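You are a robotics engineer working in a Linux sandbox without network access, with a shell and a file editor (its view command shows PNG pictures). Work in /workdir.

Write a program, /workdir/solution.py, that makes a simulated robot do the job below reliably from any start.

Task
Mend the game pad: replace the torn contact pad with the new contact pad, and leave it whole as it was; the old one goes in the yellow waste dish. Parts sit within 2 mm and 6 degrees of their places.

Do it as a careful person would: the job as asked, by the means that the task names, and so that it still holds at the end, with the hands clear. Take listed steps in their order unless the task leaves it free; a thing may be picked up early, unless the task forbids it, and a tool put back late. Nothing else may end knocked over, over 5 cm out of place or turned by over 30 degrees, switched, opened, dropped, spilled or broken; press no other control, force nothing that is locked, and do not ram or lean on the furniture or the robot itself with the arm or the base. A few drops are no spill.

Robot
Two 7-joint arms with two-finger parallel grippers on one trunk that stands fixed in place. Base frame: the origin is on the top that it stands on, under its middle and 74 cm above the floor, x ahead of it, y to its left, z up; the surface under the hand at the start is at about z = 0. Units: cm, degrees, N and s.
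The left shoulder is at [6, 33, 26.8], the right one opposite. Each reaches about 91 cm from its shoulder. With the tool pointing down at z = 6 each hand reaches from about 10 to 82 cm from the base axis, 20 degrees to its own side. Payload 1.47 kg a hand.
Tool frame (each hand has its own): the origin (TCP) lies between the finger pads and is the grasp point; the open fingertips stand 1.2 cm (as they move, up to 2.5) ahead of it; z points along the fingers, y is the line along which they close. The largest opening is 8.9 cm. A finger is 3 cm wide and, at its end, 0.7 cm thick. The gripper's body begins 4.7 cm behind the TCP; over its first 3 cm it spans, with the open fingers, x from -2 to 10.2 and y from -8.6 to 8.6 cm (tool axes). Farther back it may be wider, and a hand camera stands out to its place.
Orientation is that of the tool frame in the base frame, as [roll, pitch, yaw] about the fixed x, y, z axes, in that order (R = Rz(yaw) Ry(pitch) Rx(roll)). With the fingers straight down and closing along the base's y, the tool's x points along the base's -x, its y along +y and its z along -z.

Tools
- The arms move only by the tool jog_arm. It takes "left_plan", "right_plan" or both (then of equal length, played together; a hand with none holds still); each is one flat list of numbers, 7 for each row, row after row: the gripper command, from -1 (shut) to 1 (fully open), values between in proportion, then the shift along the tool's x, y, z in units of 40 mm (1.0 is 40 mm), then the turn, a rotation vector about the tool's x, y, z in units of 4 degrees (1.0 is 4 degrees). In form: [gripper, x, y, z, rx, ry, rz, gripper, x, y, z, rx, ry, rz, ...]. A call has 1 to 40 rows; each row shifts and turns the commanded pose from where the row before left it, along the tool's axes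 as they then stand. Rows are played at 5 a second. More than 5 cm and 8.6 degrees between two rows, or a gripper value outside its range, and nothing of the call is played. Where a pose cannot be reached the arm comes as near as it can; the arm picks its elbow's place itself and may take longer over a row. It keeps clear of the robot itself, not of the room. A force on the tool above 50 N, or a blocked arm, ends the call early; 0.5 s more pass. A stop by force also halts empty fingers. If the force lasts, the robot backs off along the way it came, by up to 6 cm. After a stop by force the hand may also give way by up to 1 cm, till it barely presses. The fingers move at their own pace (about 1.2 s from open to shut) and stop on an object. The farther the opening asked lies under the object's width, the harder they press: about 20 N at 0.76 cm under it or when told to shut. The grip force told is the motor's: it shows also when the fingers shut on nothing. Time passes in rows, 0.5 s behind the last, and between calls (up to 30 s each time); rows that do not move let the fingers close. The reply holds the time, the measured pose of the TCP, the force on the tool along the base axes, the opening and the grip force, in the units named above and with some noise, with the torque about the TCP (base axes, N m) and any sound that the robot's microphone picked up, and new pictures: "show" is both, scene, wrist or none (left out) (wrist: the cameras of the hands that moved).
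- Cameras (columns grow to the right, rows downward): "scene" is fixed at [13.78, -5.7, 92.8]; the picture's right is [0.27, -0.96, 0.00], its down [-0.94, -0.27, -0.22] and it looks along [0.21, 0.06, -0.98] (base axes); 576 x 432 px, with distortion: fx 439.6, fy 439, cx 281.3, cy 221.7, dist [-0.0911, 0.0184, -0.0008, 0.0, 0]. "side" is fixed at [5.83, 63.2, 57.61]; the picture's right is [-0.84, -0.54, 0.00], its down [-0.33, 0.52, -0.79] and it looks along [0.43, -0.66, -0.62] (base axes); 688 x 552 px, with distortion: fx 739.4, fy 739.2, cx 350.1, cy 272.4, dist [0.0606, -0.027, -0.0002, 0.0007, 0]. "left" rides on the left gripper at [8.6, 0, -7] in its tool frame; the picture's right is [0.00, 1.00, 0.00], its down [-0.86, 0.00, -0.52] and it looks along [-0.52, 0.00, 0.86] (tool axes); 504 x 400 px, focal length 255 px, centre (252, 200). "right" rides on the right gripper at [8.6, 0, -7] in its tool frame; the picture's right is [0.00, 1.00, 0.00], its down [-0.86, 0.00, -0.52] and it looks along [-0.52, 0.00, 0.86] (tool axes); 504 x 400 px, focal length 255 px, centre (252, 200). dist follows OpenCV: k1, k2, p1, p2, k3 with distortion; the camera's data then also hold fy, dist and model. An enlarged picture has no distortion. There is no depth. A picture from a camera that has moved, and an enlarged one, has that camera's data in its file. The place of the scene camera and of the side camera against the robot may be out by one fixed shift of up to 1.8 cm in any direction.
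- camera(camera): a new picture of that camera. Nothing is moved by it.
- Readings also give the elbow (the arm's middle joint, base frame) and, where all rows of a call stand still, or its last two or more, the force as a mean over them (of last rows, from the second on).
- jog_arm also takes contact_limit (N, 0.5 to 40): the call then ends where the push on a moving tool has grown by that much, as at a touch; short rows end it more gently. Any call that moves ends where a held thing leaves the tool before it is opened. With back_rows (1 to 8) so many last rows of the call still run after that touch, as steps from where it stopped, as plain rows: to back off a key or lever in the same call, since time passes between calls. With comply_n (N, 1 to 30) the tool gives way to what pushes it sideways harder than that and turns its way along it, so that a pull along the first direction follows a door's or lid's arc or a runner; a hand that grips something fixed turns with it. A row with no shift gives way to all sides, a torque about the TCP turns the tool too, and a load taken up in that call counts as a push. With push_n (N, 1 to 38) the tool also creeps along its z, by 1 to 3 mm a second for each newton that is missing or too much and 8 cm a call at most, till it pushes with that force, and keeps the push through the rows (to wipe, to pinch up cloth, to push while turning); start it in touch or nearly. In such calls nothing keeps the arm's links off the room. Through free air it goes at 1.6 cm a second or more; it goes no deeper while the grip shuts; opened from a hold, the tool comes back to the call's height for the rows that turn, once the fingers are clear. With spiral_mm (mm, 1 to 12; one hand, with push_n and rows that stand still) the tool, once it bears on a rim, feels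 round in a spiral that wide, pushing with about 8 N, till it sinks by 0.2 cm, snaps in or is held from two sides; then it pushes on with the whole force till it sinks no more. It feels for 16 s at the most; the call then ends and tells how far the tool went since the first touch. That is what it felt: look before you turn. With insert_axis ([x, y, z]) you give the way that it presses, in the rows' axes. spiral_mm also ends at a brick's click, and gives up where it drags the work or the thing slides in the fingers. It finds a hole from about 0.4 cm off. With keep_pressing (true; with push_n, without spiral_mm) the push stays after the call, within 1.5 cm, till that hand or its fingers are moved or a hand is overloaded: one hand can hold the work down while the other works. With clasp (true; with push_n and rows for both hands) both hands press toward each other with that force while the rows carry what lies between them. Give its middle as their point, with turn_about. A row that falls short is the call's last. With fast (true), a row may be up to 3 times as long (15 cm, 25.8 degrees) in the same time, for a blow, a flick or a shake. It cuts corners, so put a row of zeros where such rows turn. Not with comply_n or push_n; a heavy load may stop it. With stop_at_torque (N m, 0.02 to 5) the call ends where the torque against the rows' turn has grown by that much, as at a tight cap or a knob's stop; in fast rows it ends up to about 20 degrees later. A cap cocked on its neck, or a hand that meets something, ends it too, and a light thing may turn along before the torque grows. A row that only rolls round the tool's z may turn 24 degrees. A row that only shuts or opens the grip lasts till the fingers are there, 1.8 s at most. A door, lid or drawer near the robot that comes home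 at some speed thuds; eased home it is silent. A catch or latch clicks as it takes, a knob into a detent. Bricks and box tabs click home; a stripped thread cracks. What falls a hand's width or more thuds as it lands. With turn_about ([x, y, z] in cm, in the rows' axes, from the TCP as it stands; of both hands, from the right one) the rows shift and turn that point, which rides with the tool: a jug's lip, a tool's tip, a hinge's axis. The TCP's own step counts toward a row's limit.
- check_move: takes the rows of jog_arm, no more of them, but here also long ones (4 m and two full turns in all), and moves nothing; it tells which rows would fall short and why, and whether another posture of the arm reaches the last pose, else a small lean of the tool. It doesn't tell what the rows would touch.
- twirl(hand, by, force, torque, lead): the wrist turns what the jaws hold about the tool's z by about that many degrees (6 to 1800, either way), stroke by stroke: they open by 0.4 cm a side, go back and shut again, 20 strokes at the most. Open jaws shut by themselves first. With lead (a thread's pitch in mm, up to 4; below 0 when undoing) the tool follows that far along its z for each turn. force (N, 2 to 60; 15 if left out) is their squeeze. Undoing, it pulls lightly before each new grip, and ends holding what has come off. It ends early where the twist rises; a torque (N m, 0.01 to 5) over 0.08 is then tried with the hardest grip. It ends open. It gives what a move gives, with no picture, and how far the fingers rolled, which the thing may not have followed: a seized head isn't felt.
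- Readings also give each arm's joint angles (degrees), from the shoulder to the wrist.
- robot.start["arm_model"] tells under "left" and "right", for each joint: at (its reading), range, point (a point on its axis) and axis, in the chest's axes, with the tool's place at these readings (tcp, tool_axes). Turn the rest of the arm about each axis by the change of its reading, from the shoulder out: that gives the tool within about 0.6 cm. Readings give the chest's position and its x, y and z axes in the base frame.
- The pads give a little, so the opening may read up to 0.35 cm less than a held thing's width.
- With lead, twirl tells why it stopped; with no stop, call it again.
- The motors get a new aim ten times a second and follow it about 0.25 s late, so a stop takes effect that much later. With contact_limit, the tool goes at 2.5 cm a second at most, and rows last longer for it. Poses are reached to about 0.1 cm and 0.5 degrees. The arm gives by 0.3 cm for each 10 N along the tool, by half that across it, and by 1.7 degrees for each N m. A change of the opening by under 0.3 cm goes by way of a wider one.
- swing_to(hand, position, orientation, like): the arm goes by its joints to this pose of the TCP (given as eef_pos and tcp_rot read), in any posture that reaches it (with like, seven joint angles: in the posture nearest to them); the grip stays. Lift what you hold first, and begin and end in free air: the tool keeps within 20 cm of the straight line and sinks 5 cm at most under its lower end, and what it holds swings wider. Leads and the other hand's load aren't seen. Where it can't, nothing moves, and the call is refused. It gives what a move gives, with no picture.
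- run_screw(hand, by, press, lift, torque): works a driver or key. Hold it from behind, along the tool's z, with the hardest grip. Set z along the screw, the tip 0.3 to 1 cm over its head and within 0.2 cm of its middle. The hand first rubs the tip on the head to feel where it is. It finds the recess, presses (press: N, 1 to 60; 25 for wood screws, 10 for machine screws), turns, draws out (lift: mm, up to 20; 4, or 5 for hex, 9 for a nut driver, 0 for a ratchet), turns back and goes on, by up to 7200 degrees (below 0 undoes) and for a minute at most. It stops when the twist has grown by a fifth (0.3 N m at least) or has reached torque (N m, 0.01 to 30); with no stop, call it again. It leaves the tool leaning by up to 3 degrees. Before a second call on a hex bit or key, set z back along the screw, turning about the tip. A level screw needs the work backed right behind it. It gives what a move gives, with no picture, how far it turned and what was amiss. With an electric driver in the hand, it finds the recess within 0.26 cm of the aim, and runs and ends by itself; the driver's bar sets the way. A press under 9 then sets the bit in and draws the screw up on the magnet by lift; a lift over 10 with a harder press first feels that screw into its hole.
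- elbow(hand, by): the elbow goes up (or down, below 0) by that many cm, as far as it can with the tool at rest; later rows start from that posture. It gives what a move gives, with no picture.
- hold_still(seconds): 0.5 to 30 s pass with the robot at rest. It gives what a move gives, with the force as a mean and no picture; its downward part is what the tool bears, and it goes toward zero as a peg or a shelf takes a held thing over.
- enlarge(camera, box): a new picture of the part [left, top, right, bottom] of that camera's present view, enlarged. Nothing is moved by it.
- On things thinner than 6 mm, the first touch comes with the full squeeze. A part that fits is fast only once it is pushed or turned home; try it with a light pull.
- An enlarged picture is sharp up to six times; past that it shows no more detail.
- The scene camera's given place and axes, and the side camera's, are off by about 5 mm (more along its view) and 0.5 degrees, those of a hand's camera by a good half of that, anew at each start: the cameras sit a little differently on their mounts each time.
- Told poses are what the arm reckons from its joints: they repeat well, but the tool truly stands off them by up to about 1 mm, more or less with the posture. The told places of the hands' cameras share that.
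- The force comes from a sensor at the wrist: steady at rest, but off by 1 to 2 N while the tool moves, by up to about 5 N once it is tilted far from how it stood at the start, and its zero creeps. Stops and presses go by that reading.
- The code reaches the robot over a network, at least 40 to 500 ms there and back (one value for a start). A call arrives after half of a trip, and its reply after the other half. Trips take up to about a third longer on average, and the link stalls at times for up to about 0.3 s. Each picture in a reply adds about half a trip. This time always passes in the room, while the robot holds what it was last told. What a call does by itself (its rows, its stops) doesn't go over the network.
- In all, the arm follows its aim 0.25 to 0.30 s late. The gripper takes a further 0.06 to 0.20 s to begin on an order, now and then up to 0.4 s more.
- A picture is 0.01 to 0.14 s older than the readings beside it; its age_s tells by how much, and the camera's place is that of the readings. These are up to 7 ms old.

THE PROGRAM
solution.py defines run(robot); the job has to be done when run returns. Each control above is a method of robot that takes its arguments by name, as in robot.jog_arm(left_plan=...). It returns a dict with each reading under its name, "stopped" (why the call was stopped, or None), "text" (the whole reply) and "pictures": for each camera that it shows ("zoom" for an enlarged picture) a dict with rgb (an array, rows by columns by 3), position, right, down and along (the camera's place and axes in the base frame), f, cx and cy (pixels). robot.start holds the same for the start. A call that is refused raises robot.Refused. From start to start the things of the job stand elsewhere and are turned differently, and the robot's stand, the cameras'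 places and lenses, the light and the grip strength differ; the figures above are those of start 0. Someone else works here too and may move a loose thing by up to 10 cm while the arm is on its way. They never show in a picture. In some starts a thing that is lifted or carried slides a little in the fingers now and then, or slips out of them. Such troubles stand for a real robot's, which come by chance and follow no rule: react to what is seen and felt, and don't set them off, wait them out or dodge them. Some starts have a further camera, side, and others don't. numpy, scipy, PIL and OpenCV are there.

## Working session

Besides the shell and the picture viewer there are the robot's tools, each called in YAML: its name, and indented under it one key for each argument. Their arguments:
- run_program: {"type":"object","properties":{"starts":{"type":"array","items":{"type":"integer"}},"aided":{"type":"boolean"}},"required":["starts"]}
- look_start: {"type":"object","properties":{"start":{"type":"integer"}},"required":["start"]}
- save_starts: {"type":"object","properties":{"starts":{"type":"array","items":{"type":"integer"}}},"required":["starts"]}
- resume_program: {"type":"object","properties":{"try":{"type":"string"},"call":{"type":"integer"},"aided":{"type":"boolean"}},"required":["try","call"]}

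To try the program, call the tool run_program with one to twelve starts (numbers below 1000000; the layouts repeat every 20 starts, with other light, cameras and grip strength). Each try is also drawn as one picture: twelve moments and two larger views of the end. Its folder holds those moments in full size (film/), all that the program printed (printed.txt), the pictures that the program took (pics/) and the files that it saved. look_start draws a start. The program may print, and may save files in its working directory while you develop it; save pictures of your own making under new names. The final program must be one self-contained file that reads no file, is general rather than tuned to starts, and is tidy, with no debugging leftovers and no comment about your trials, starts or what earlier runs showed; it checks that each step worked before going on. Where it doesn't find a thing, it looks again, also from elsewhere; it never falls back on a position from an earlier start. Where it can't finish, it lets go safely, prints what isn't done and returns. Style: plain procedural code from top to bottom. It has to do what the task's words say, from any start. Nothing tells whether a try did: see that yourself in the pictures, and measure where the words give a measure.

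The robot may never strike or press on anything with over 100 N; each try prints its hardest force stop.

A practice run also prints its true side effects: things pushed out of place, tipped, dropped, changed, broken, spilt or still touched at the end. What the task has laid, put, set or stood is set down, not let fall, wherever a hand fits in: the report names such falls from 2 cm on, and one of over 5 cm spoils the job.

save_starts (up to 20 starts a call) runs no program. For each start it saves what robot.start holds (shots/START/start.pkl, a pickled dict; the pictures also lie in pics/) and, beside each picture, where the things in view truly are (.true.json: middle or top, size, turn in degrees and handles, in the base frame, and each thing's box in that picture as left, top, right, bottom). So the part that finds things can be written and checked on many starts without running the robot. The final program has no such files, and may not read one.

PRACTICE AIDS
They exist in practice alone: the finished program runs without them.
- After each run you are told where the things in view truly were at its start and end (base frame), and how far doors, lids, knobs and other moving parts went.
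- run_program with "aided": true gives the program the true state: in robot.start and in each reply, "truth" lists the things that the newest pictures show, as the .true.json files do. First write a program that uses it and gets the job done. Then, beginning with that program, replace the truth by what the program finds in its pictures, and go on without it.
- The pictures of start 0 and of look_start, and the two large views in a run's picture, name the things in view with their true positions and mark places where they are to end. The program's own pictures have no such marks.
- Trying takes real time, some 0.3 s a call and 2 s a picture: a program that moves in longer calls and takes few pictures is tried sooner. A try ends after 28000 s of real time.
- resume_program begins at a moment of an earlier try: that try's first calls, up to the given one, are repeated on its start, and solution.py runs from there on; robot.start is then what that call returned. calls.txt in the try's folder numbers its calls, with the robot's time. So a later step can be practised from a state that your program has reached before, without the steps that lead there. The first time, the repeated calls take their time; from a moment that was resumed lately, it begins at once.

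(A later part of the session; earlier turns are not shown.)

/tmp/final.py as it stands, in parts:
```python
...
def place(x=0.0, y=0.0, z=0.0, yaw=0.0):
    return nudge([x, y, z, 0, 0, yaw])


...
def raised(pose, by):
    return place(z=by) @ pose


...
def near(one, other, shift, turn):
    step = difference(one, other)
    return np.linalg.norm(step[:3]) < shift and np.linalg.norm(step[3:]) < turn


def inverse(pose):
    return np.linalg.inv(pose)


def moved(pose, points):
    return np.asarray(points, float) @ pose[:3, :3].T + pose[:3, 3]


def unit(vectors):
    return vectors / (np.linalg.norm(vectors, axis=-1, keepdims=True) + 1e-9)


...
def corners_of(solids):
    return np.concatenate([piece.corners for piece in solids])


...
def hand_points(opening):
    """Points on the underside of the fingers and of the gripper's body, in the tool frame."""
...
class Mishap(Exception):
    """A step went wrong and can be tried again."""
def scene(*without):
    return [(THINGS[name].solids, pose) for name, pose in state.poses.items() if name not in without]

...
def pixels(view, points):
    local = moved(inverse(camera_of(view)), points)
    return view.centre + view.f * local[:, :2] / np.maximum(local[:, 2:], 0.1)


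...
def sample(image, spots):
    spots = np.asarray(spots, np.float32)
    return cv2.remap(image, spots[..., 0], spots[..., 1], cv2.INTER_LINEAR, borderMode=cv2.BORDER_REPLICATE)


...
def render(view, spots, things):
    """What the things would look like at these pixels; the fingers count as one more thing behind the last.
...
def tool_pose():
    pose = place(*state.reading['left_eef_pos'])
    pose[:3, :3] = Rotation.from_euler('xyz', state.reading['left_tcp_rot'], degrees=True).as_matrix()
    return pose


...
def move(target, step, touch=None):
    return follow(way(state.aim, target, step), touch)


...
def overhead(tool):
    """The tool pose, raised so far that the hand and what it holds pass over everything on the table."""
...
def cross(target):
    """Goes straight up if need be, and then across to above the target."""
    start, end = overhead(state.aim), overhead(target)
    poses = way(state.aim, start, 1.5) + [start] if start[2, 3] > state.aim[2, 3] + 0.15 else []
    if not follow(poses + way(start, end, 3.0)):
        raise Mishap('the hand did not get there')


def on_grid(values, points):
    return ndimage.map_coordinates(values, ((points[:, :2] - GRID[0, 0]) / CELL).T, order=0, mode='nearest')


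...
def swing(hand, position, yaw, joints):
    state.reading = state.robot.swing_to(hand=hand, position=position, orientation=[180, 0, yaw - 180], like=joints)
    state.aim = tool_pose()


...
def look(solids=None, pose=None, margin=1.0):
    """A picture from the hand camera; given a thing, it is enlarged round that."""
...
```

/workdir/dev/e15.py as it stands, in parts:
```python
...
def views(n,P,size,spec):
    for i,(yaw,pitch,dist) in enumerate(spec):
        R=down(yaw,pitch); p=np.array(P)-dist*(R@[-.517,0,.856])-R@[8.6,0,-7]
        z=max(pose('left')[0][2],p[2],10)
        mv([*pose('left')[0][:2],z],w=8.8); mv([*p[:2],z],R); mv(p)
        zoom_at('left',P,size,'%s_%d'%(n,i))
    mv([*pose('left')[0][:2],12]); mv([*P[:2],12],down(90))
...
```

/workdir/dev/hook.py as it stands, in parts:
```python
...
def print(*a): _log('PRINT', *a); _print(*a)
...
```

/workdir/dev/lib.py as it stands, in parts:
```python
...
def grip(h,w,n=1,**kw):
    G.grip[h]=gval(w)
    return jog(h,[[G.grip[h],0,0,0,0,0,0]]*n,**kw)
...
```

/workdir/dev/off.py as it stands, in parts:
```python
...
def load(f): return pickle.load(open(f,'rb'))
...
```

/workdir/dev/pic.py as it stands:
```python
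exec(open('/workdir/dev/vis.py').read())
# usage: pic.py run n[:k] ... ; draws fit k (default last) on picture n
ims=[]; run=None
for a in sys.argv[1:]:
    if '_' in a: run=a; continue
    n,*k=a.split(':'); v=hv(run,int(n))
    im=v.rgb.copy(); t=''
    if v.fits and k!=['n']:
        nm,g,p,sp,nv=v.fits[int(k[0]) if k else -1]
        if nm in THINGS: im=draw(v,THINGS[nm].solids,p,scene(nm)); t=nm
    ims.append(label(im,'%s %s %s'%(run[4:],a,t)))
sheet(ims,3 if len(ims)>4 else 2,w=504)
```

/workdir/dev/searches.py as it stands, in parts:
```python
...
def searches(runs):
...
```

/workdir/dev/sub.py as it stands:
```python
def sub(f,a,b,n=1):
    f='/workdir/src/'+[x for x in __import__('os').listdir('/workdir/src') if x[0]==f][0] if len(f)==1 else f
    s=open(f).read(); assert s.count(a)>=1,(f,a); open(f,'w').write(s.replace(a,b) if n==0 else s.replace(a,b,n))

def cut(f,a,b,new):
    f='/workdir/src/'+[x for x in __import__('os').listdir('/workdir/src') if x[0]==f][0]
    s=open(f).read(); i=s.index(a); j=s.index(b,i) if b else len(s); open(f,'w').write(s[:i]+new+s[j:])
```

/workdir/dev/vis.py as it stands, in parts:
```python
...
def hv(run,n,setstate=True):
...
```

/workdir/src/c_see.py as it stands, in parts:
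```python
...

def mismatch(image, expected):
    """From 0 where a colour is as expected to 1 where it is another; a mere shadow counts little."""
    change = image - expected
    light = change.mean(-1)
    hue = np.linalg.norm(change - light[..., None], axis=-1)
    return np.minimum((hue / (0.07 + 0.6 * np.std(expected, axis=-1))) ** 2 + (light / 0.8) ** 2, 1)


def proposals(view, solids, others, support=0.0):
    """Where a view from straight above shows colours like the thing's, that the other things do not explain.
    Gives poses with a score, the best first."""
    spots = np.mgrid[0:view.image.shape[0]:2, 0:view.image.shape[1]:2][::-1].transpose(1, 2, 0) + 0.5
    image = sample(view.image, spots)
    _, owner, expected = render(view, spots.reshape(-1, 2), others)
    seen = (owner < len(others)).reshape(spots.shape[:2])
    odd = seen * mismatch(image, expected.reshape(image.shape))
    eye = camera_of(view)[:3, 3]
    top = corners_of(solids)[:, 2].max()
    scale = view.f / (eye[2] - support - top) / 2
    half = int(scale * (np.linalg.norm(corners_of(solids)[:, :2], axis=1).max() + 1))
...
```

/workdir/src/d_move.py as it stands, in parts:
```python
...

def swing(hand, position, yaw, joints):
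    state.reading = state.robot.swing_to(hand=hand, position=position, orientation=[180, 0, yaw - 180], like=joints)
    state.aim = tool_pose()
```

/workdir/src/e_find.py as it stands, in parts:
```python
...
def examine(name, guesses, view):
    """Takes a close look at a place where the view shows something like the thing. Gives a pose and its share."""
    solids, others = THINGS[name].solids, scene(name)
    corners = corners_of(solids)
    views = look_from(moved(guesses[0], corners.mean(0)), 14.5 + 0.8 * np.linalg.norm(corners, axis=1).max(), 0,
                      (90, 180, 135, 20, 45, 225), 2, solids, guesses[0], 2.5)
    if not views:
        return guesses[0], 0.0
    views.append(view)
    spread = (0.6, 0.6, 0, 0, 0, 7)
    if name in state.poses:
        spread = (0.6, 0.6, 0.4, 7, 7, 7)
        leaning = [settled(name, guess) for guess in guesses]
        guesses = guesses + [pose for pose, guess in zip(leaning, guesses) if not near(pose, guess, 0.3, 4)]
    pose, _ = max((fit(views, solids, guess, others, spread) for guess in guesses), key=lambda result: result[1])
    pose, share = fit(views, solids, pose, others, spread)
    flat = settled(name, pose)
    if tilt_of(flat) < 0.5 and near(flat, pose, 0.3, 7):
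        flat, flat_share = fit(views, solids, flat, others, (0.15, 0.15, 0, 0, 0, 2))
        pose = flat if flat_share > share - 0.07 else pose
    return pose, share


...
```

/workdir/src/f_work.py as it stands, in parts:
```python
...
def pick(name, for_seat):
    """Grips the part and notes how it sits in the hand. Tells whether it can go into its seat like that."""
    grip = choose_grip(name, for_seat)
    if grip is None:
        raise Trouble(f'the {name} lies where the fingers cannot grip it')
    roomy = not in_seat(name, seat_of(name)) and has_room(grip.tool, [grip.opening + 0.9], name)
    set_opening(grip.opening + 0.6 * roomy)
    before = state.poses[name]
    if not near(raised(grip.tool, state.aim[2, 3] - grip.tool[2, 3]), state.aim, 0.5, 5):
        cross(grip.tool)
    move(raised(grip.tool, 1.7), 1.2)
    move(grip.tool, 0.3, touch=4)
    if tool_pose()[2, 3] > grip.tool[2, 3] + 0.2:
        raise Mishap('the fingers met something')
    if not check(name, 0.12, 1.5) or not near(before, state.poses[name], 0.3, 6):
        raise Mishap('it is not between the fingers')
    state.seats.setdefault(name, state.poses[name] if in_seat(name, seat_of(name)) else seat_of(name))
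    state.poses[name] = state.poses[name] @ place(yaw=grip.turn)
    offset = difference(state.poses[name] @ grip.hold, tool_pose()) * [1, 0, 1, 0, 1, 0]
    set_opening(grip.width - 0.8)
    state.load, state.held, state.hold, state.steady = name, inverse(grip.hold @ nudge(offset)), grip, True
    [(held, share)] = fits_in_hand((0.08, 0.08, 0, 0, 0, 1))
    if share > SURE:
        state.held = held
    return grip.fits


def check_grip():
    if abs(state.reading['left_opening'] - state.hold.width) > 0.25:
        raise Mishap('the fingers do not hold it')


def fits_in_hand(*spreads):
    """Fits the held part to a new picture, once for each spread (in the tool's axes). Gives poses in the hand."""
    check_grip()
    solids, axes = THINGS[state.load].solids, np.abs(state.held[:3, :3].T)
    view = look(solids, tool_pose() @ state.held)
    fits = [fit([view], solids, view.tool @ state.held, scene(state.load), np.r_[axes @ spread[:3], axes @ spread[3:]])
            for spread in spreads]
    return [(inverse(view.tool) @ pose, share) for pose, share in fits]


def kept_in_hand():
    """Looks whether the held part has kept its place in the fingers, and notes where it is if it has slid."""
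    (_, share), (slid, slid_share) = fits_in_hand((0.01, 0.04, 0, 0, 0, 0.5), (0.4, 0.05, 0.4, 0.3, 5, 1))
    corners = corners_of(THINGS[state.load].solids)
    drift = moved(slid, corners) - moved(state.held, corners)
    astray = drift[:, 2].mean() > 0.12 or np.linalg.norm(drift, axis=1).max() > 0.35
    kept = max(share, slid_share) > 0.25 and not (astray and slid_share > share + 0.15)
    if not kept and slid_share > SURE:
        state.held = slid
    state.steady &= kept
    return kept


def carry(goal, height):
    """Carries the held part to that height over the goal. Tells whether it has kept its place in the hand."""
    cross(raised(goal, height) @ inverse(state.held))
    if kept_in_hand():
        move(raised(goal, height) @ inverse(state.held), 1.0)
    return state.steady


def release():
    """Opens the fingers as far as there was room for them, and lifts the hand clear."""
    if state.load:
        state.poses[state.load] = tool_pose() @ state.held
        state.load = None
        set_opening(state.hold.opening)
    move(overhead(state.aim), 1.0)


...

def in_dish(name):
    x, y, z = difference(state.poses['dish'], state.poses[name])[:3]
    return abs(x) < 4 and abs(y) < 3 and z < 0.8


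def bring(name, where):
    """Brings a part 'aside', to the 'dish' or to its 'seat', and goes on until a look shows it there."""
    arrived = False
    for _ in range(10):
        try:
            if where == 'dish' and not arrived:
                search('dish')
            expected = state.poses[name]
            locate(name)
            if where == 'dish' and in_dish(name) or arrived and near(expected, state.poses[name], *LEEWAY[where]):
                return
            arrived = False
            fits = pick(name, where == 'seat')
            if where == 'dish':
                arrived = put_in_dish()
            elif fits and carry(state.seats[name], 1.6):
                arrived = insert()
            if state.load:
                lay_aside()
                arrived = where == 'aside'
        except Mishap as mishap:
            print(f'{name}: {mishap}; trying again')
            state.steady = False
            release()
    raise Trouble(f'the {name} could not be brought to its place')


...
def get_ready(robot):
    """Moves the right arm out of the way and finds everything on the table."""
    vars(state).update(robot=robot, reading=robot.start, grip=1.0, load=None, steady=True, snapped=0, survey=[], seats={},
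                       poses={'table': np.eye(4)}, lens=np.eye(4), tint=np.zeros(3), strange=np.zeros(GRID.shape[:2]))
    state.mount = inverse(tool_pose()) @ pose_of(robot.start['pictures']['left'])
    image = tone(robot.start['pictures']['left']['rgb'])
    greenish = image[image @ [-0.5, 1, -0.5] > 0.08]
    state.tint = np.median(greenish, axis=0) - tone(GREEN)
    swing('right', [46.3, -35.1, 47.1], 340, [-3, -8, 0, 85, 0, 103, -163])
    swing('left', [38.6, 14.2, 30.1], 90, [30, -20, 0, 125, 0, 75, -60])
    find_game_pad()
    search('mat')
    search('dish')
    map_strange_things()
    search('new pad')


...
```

View /workdir/pics/m.png

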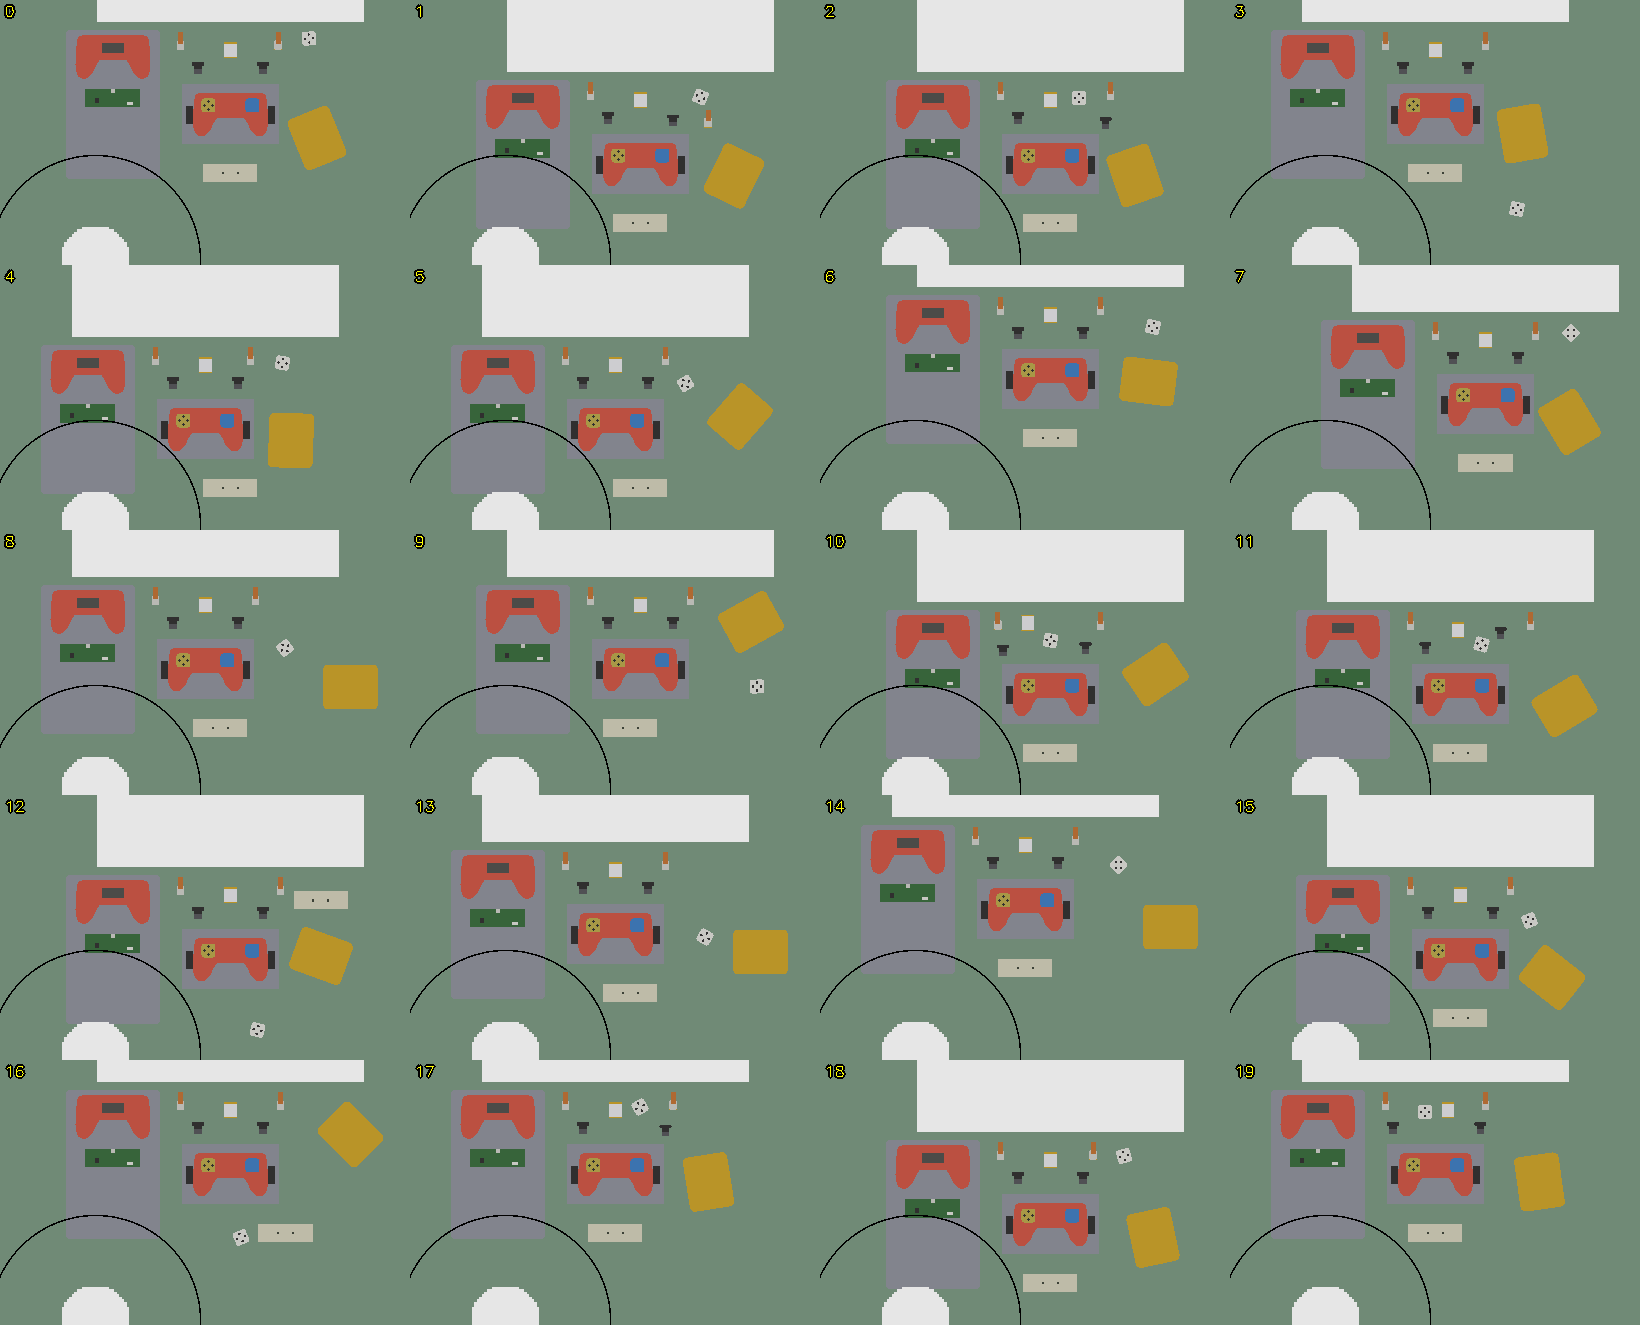

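```bash
cd /workdir && cat > /tmp/ed.py <<'EOF'
exec(open('/workdir/dev/sub.py').read())
sub('c', '''


def mismatch(''', '''

def pixel_grid(view, step):
    return np.mgrid[0:view.image.shape[0]:step, 0:view.image.shape[1]:step][::-1].transpose(1, 2, 0) + 0.5


def mismatch(''')
sub('c', "spots = np.mgrid[0:view.image.shape[0]:2, 0:view.image.shape[1]:2][::-1].transpose(1, 2, 0) + 0.5", "spots = pixel_grid(view, 2)")
sub('c', "def proposals(", '''def colours_agree(view, solids, pose):
    spots = pixel_grid(view, 4)
    _, owner, expected = render(view, spots.reshape(-1, 2), [(solids, pose)])
    errors = mismatch(sample(view.image, spots).reshape(-1, 3), expected)[owner == 0]
    return errors.sum() < 0.9 * len(errors)


def likeness(first, later, solids, pose, sinks):
    """How well a later view of a held thing matches the first one, if it has sunk by these amounts in the hand."""
    spots = pixel_grid(first, 2)
    inside = render(first, spots.reshape(-1, 2), [(solids, pose)])[1].reshape(spots.shape[:2]) == 0
    spots = spots[ndimage.binary_erosion(inside, iterations=2)][:, None]
    blur = max(1.0, 0.04 * first.f / np.linalg.norm(pose[:3, 3] - first.camera[:3, 3]))
    patterns = []
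    for view in (first, later):
        slopes = np.concatenate(np.gradient(cv2.GaussianBlur(view.image, (0, 0), blur), axis=(0, 1)), -1)
        patterns.append(slopes / (np.linalg.norm(slopes, axis=-1, keepdims=True) + 0.06 / blur))
    shifts = pixels(first, pose[:3, 3] + np.outer(sinks, first.tool[:3, 2])) - pixels(first, [pose[:3, 3]])
    before = sample(patterns[0], spots).ravel()
    after = sample(patterns[1], (spots + shifts - first.centre) * later.f / first.f + later.centre)
    return unit(after.transpose(1, 0, 2).reshape(len(sinks), -1)) @ unit(before)


def proposals(''')
sub('e', '''    pose, share = fit(views, solids, pose, others, spread)
''', '''    pose, share = fit(views, solids, pose, others, spread)
    twins = [other for key, other in state.poses.items() if key != name and key.split()[-1] == name.split()[-1]]
    if any(near(pose, twin, 1, 180) for twin in twins) or not any(colours_agree(v, solids, pose) for v in views[:-1]):
        return pose, 0.0
''')
cut('f', "    [(held, share)] = fits_in_hand", "def release(", '''    check_grip()
    solids, axes = THINGS[name].solids, np.abs(state.held[:3, :3].T)
    view = look(solids, tool_pose() @ state.held)
    pose, share = fit([view], solids, view.tool @ state.held, scene(name), np.r_[axes @ [0.08, 0.08, 0], axes[:, 2]])
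    if share > SURE:
        state.held = inverse(view.tool) @ pose
    state.gripped = (view, state.held)
    return grip.fits


def check_grip():
    if abs(state.reading['left_opening'] - state.hold.width) > 0.25:
        raise Mishap('the fingers do not hold it')


def kept_in_hand():
    """Looks whether the held part has kept its place in the fingers, and notes how far it has sunk if not."""
    check_grip()
    solids, (first, held), sinks = THINGS[state.load].solids, state.gripped, np.arange(0, 1.3, 0.05)
    scores = likeness(first, look(solids, tool_pose() @ held), solids, first.tool @ held, sinks)
    if scores[0] < max(0.3, 0.85 * scores.max()):
        state.held, state.steady = place(z=sinks[scores.argmax()]) @ held, False
    return state.steady


def carry(goal, height):
    """Carries the held part to that height over the goal. Tells whether it has kept its place in the hand."""
    cross(raised(goal, height) @ inverse(state.held))
    if kept_in_hand():
        move(raised(goal, height) @ inverse(state.held), 1.0)
    return state.steady


''')
sub('f', "    move(overhead(state.aim), 1.0)\n", "    if not move(overhead(state.aim), 1.0):\n        go_home()\n")
cut('d', "def swing(", None, '''def swing(hand, position, yaw, joints):
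    state.reading = state.robot.swing_to(hand=hand, position=position, orientation=[180, 0, yaw - 180], like=joints)
    state.aim = tool_pose()


def go_home():
    swing('left', [38.6, 14.2, 30.1], 90, [30, -20, 0, 125, 0, 75, -60])
''')
sub('f', "    swing('left', [38.6, 14.2, 30.1], 90, [30, -20, 0, 125, 0, 75, -60])\n", "    go_home()\n")
cut('f', "def in_dish(", "def bring(", '''def in_dish(name):
    x, y, z = moved(inverse(state.poses['dish']) @ state.poses[name], corners_of(THINGS[name].solids).mean(0))
    return abs(x) < 4.8 and abs(y) < 3.8 and z < 1.9


''')
EOF
python /tmp/ed.py; cat > /tmp/t.py <<'EOF'
exec(open('/workdir/dev/vis.py').read())
res=[]; sinks=np.arange(0,1.3,.05)
for d in sorted(glob.glob('runs/02[567]*')):
    r=d[5:]; L=open(d+'/log.txt').read().split('\n'); ref=None
    for i,l in enumerate(L):
        s=l.strip()
        if s.startswith('->') and ' o=' in s: ref=int(L[i-1].strip()[5:8])
        if s.startswith('kept_in_hand') and L[i+1].strip().startswith('fit'):
            n1=int(L[i+1].strip()[5:8]); b=hv(r,n1); a=hv(r,ref); name,g,p,_,_=a.fits[0]
            sc=likeness(a,b,THINGS[name].solids,p,sinks); res.append((name.split()[-1],sc[0],sc[0]/sc.max(),sinks[sc.argmax()],r,n1))
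for k in sorted({x[0] for x in res}):
    X=[x for x in res if x[0]==k]
    print(k,len(X),[(x[4][4:],x[5],'%.2f %.2f %.2f'%x[1:4]) for x in sorted(X,key=lambda x:x[1])[:5]],np.sort([x[2] for x in X])[:6].round(2))
EOF
python /tmp/t.py | tr -d "'"; grep -A50 "INJECT drop frame" runs/027_start0/log.txt | cut -c1-150 | grep -v LOW | head -24
```

```text
board 33 [(start12, 50, 0.68 1.00 0.00), (start2, 66, 0.68 1.00 0.00), (start3, 99, 0.74 1.00 0.00), (start2, 98, 0.75 1.00 0.00), (start7, 62, 0.75 1.00 0.00)] [0.96 1.   1.   1.   1.   1.  ]
cell 30 [(start6, 20, 0.83 1.00 0.00), (start20, 20, 0.85 1.00 0.00), (start12, 20, 0.86 1.00 0.00), (start30, 25, 0.87 1.00 0.00), (start31, 104, 0.87 1.00 0.00)] [1. 1. 1. 1. 1. 1.]
frame 31 [(start12, 45, 0.59 1.00 0.00), (start2, 55, 0.61 1.00 0.00), (start0, 52, 0.62 1.00 0.00), (start22, 45, 0.63 0.99 0.05), (start26, 45, 0.63 1.00 0.05)] [0.97 0.99 0.99 1.   1.   1.  ]
key 58 [(start3, 128, 0.83 1.00 0.00), (start7, 27, 0.83 1.00 0.00), (start5, 32, 0.84 1.00 0.00), (start8, 32, 0.84 1.00 0.00), (start5, 37, 0.84 1.00 0.00)] [1. 1. 1. 1. 1. 1.]
motor 63 [(start28, 89, 0.26 0.30 0.20), (start0, 40, 0.27 0.34 0.20), (start28, 90, 0.31 0.37 0.20), (start5, 120, 0.73 1.00 0.00), (start26, 35, 0.76 1.00 0.00)] [0.3  0.34 0.37 1.   1.   1.  ]
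pad 26 [(start12, 58, 0.70 1.00 0.00), (start30, 70, 0.70 1.00 0.00), (start20, 58, 0.71 1.00 0.00), (start22, 58, 0.72 1.00 0.00), (start28, 63, 0.74 1.00 0.00)] [1. 1. 1. 1. 1. 1.]
shell 32 [(start0, 20, 0.25 0.70 0.60), (start2, 20, 0.42 1.00 0.00), (start12, 15, 0.50 1.00 0.00), (start7, 15, 0.51 1.00 0.00), (start0, 15, 0.53 1.00 0.00)] [0.7 1.  1.  1.  1.  1. ]
      INJECT drop frame 0.52 (28.89 5.96 4.49 y0.3 t0.1) []
  PRINT frame: injected drop; trying again
  search frame t=295 j3=-17
    fit v056 frame share 0.94 (35.08 6.00 2.89 y-0.1 t19.5) [0.46 -0.72 0.29 | 0.0 -19.5 -0.1]  
    fit v056 frame share 0.95 (35.08 6.00 2.88 y179.9 t19.5) [-0.46 0.72 0.28 | -0.0 19.5 -0.1]  
    fit v056 frame share 0.95 (35.08 6.00 2.88 y179.9 t19.5) [0.23 -0.66 0.68 | -3.4 19.3 19.7]  
    fit v056 frame share 0.94 (35.08 6.00 2.89 y-0.1 t19.5) [-0.23 0.66 0.69 | 3.4 -19.3 19.7]  
    fit v056 frame share 0.94 (35.08 6.00 2.89 y-0.1 t19.5) [0.44 -0.72 -0.14 | 0.3 -2.4 -0.2]  
    fit v056 frame share 0.95 (35.08 6.00 2.88 y179.9 t19.5) [-0.44 0.72 -0.14 | -0.3 2.4 -0.2]  
    fit v056 frame share 0.95 (35.08 6.00 2.88 y179.9 t19.5) [0.36 -0.63 -0.37 | -3.2 -0.5 19.3]  
    fit v056 frame share 0.94 (35.08 6.00 2.89 y-0.1 t19.5) [-0.36 0.63 -0.36 | 3.2 0.6 19.3]  
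    fit v056 frame share 0.95 (35.08 6.00 2.88 y179.9 t19.5) [-0.00 0.00 0.00 | -0.0 0.0 -0.0]  
  pick frame False t=307 j3=-16
    move t=318 touch 4 ok off 0.00 -0.00 -0.00 F [-0.1, -0.5, 0.1] o 4.89  
    fit v057 frame share 0.85 (35.06 6.06 2.88 y-0.3 t19.5) [-0.02 0.06 0.00 | 0.0 0.0 -0.2]  
  PRINT frame: the fingers do not hold it; trying again
  search frame t=324 j3=-15
    fit v058 frame share 0.91 (34.87 5.92 2.95 y0.2 t16.7) [-0.16 -0.12 0.00 | -0.0 0.0 0.2]  
    fit v060 frame share 0.92 (34.90 5.90 2.79 y0.3 t16.3) [0.36 -0.61 0.19 | 0.4 -16.3 0.2]  
    fit v060 frame share 0.93 (34.90 5.91 2.79 y-179.7 t16.3) [-0.36 0.61 0.19 | -0.4 16.3 0.2]  
    fit v060 frame share 0.93 (34.90 5.91 2.79 y0.3 t16.3) [0.32 -0.61 -0.23 | 0.7 -4.2 0.1]  
    fit v060 frame share 0.93 (34.90 5.91 2.79 y-179.7 t16.3) [-0.32 0.61 -0.23 | -0.7 4.2 0.1]  
    fit v060 frame share 0.93 (34.90 5.91 2.79 y-179.7 t16.3) [0.00 0.00 -0.00 | 0.0 0.0 0.0]  
  pick frame False t=336 j3=-6
```

```bash
cd /workdir && python - <<'EOF'
exec(open('/workdir/dev/vis.py').read())
for n in (57,58):
    v=hv('027_start0',n); print(v.p['reading']['left_eef_pos'],v.p['reading']['left_tcp_rot'],v.opening)
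EOF
python dev/pic.py 027_start0 55:n 57 59:n 60
```

```text
[35.01, 1.99, 5.48] [179.9, 0.1, -89.9] 4.89
[34.89, 9.86, 17.53] [-179.5, -31.2, -90.2] 8.88
```

View /workdir/pics/m.png

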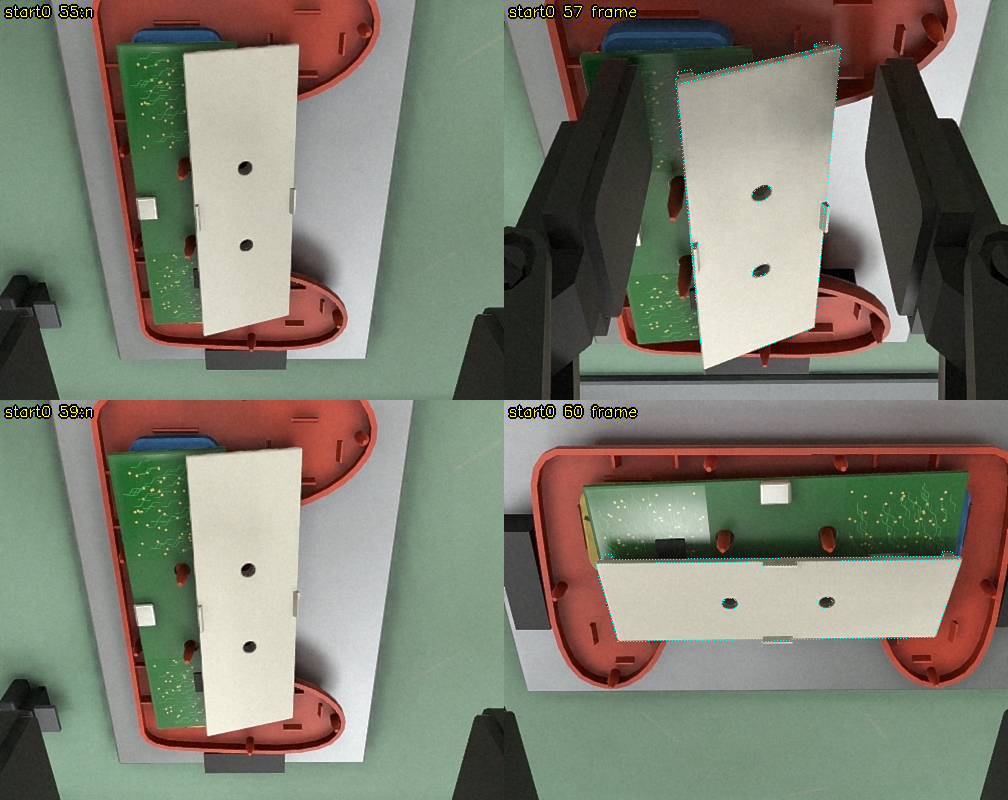

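```bash
cd /workdir && python - <<'EOF'
exec(open('/workdir/dev/searches.py').read())
for d in sorted(glob.glob('runs/027*')):
    e=pickle.load(open(d+'/end.pkl','rb')); S=e['strange']; J=e['poses']['jig']
    out=[]
    for v in (-20,-10,0,10,20):
        j=int((J[1,3]+v+45)/.5); i0=int(J[0,3]/.5); col=S[i0:,j]; out.append('%.1f/%.1f'%((np.argmax(col>0)+i0)*.5-J[0,3],col[54]))
    ys=np.flatnonzero(S[int((J[0,3]+27)/.5)]>3)*.5-45-J[1,3]
    print(d[5:],out,ys.min().round(1),ys.max().round(1))
e=pickle.load(open('runs/027_start8/end.pkl','rb')); state.strange=e['strange']
for n in (110,111,112,113):
    v=hv('027_start8',n); P=moved(v.tool,hand_points(8.9)); k=(P[:,2]-on_grid(state.strange,P)).argmin()
    print(n,v.p['reading']['left_eef_pos'],v.p['reading']['left_tcp_rot'],v.p['reading']['left_ft_force'],P[k].round(1),on_grid(state.strange,P)[k].round(1))
EOF
python dev/pic.py 027_start8 109:n 110:n 111:n 112:n
```

```text
027_start0 ['17.5/13.3', '17.5/13.3', '17.5/13.3', '17.5/13.3', '17.5/13.3'] -24.5 23.0
027_start1 ['17.5/13.3', '17.5/13.3', '17.5/13.3', '17.5/13.3', '17.5/13.3'] -25.0 23.5
027_start2 ['17.5/14.0', '17.5/14.0', '17.5/14.0', '17.5/14.0', '17.5/14.0'] -25.0 23.5
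027_start3 ['17.5/13.3', '17.5/13.3', '17.5/13.3', '17.5/13.3', '17.0/14.0'] -23.6 24.4
027_start4 ['17.5/13.3', '17.5/13.3', '17.5/13.3', '17.5/13.3', '17.5/13.3'] -24.0 23.5
027_start5 ['17.5/14.0', '17.5/14.0', '17.5/14.0', '17.5/14.0', '17.5/14.0'] -24.0 25.5
027_start7 ['17.6/13.3', '17.6/13.3', '17.6/13.3', '17.6/13.3', '17.6/13.3'] -25.1 22.4
027_start8 ['17.1/14.0', '17.1/14.0', '17.1/14.0', '17.1/14.0', '17.6/13.3'] -24.0 24.0
110 [38.56, 22.16, 8.44] [-179.9, -0.1, 0.0] [-0.1, -0.2, -0.2] [37.1 17.   7.2] 0.0
111 [48.97, 6.34, 8.53] [179.7, -0.1, -159.9] [0.1, 0.0, -0.5] [52.1  2.   7.3] 4.9
112 [48.95, 6.3, 8.48] [-179.9, -0.1, -135.0] [-0.6, -0.1, 0.1] [53.3  4.1  7.3] 7.0
113 [29.85, 1.82, 29.53] [-180.0, -31.0, -90.2] [0.2, 0.1, 0.1] [34.4  2.5 27.7] 0.0
```

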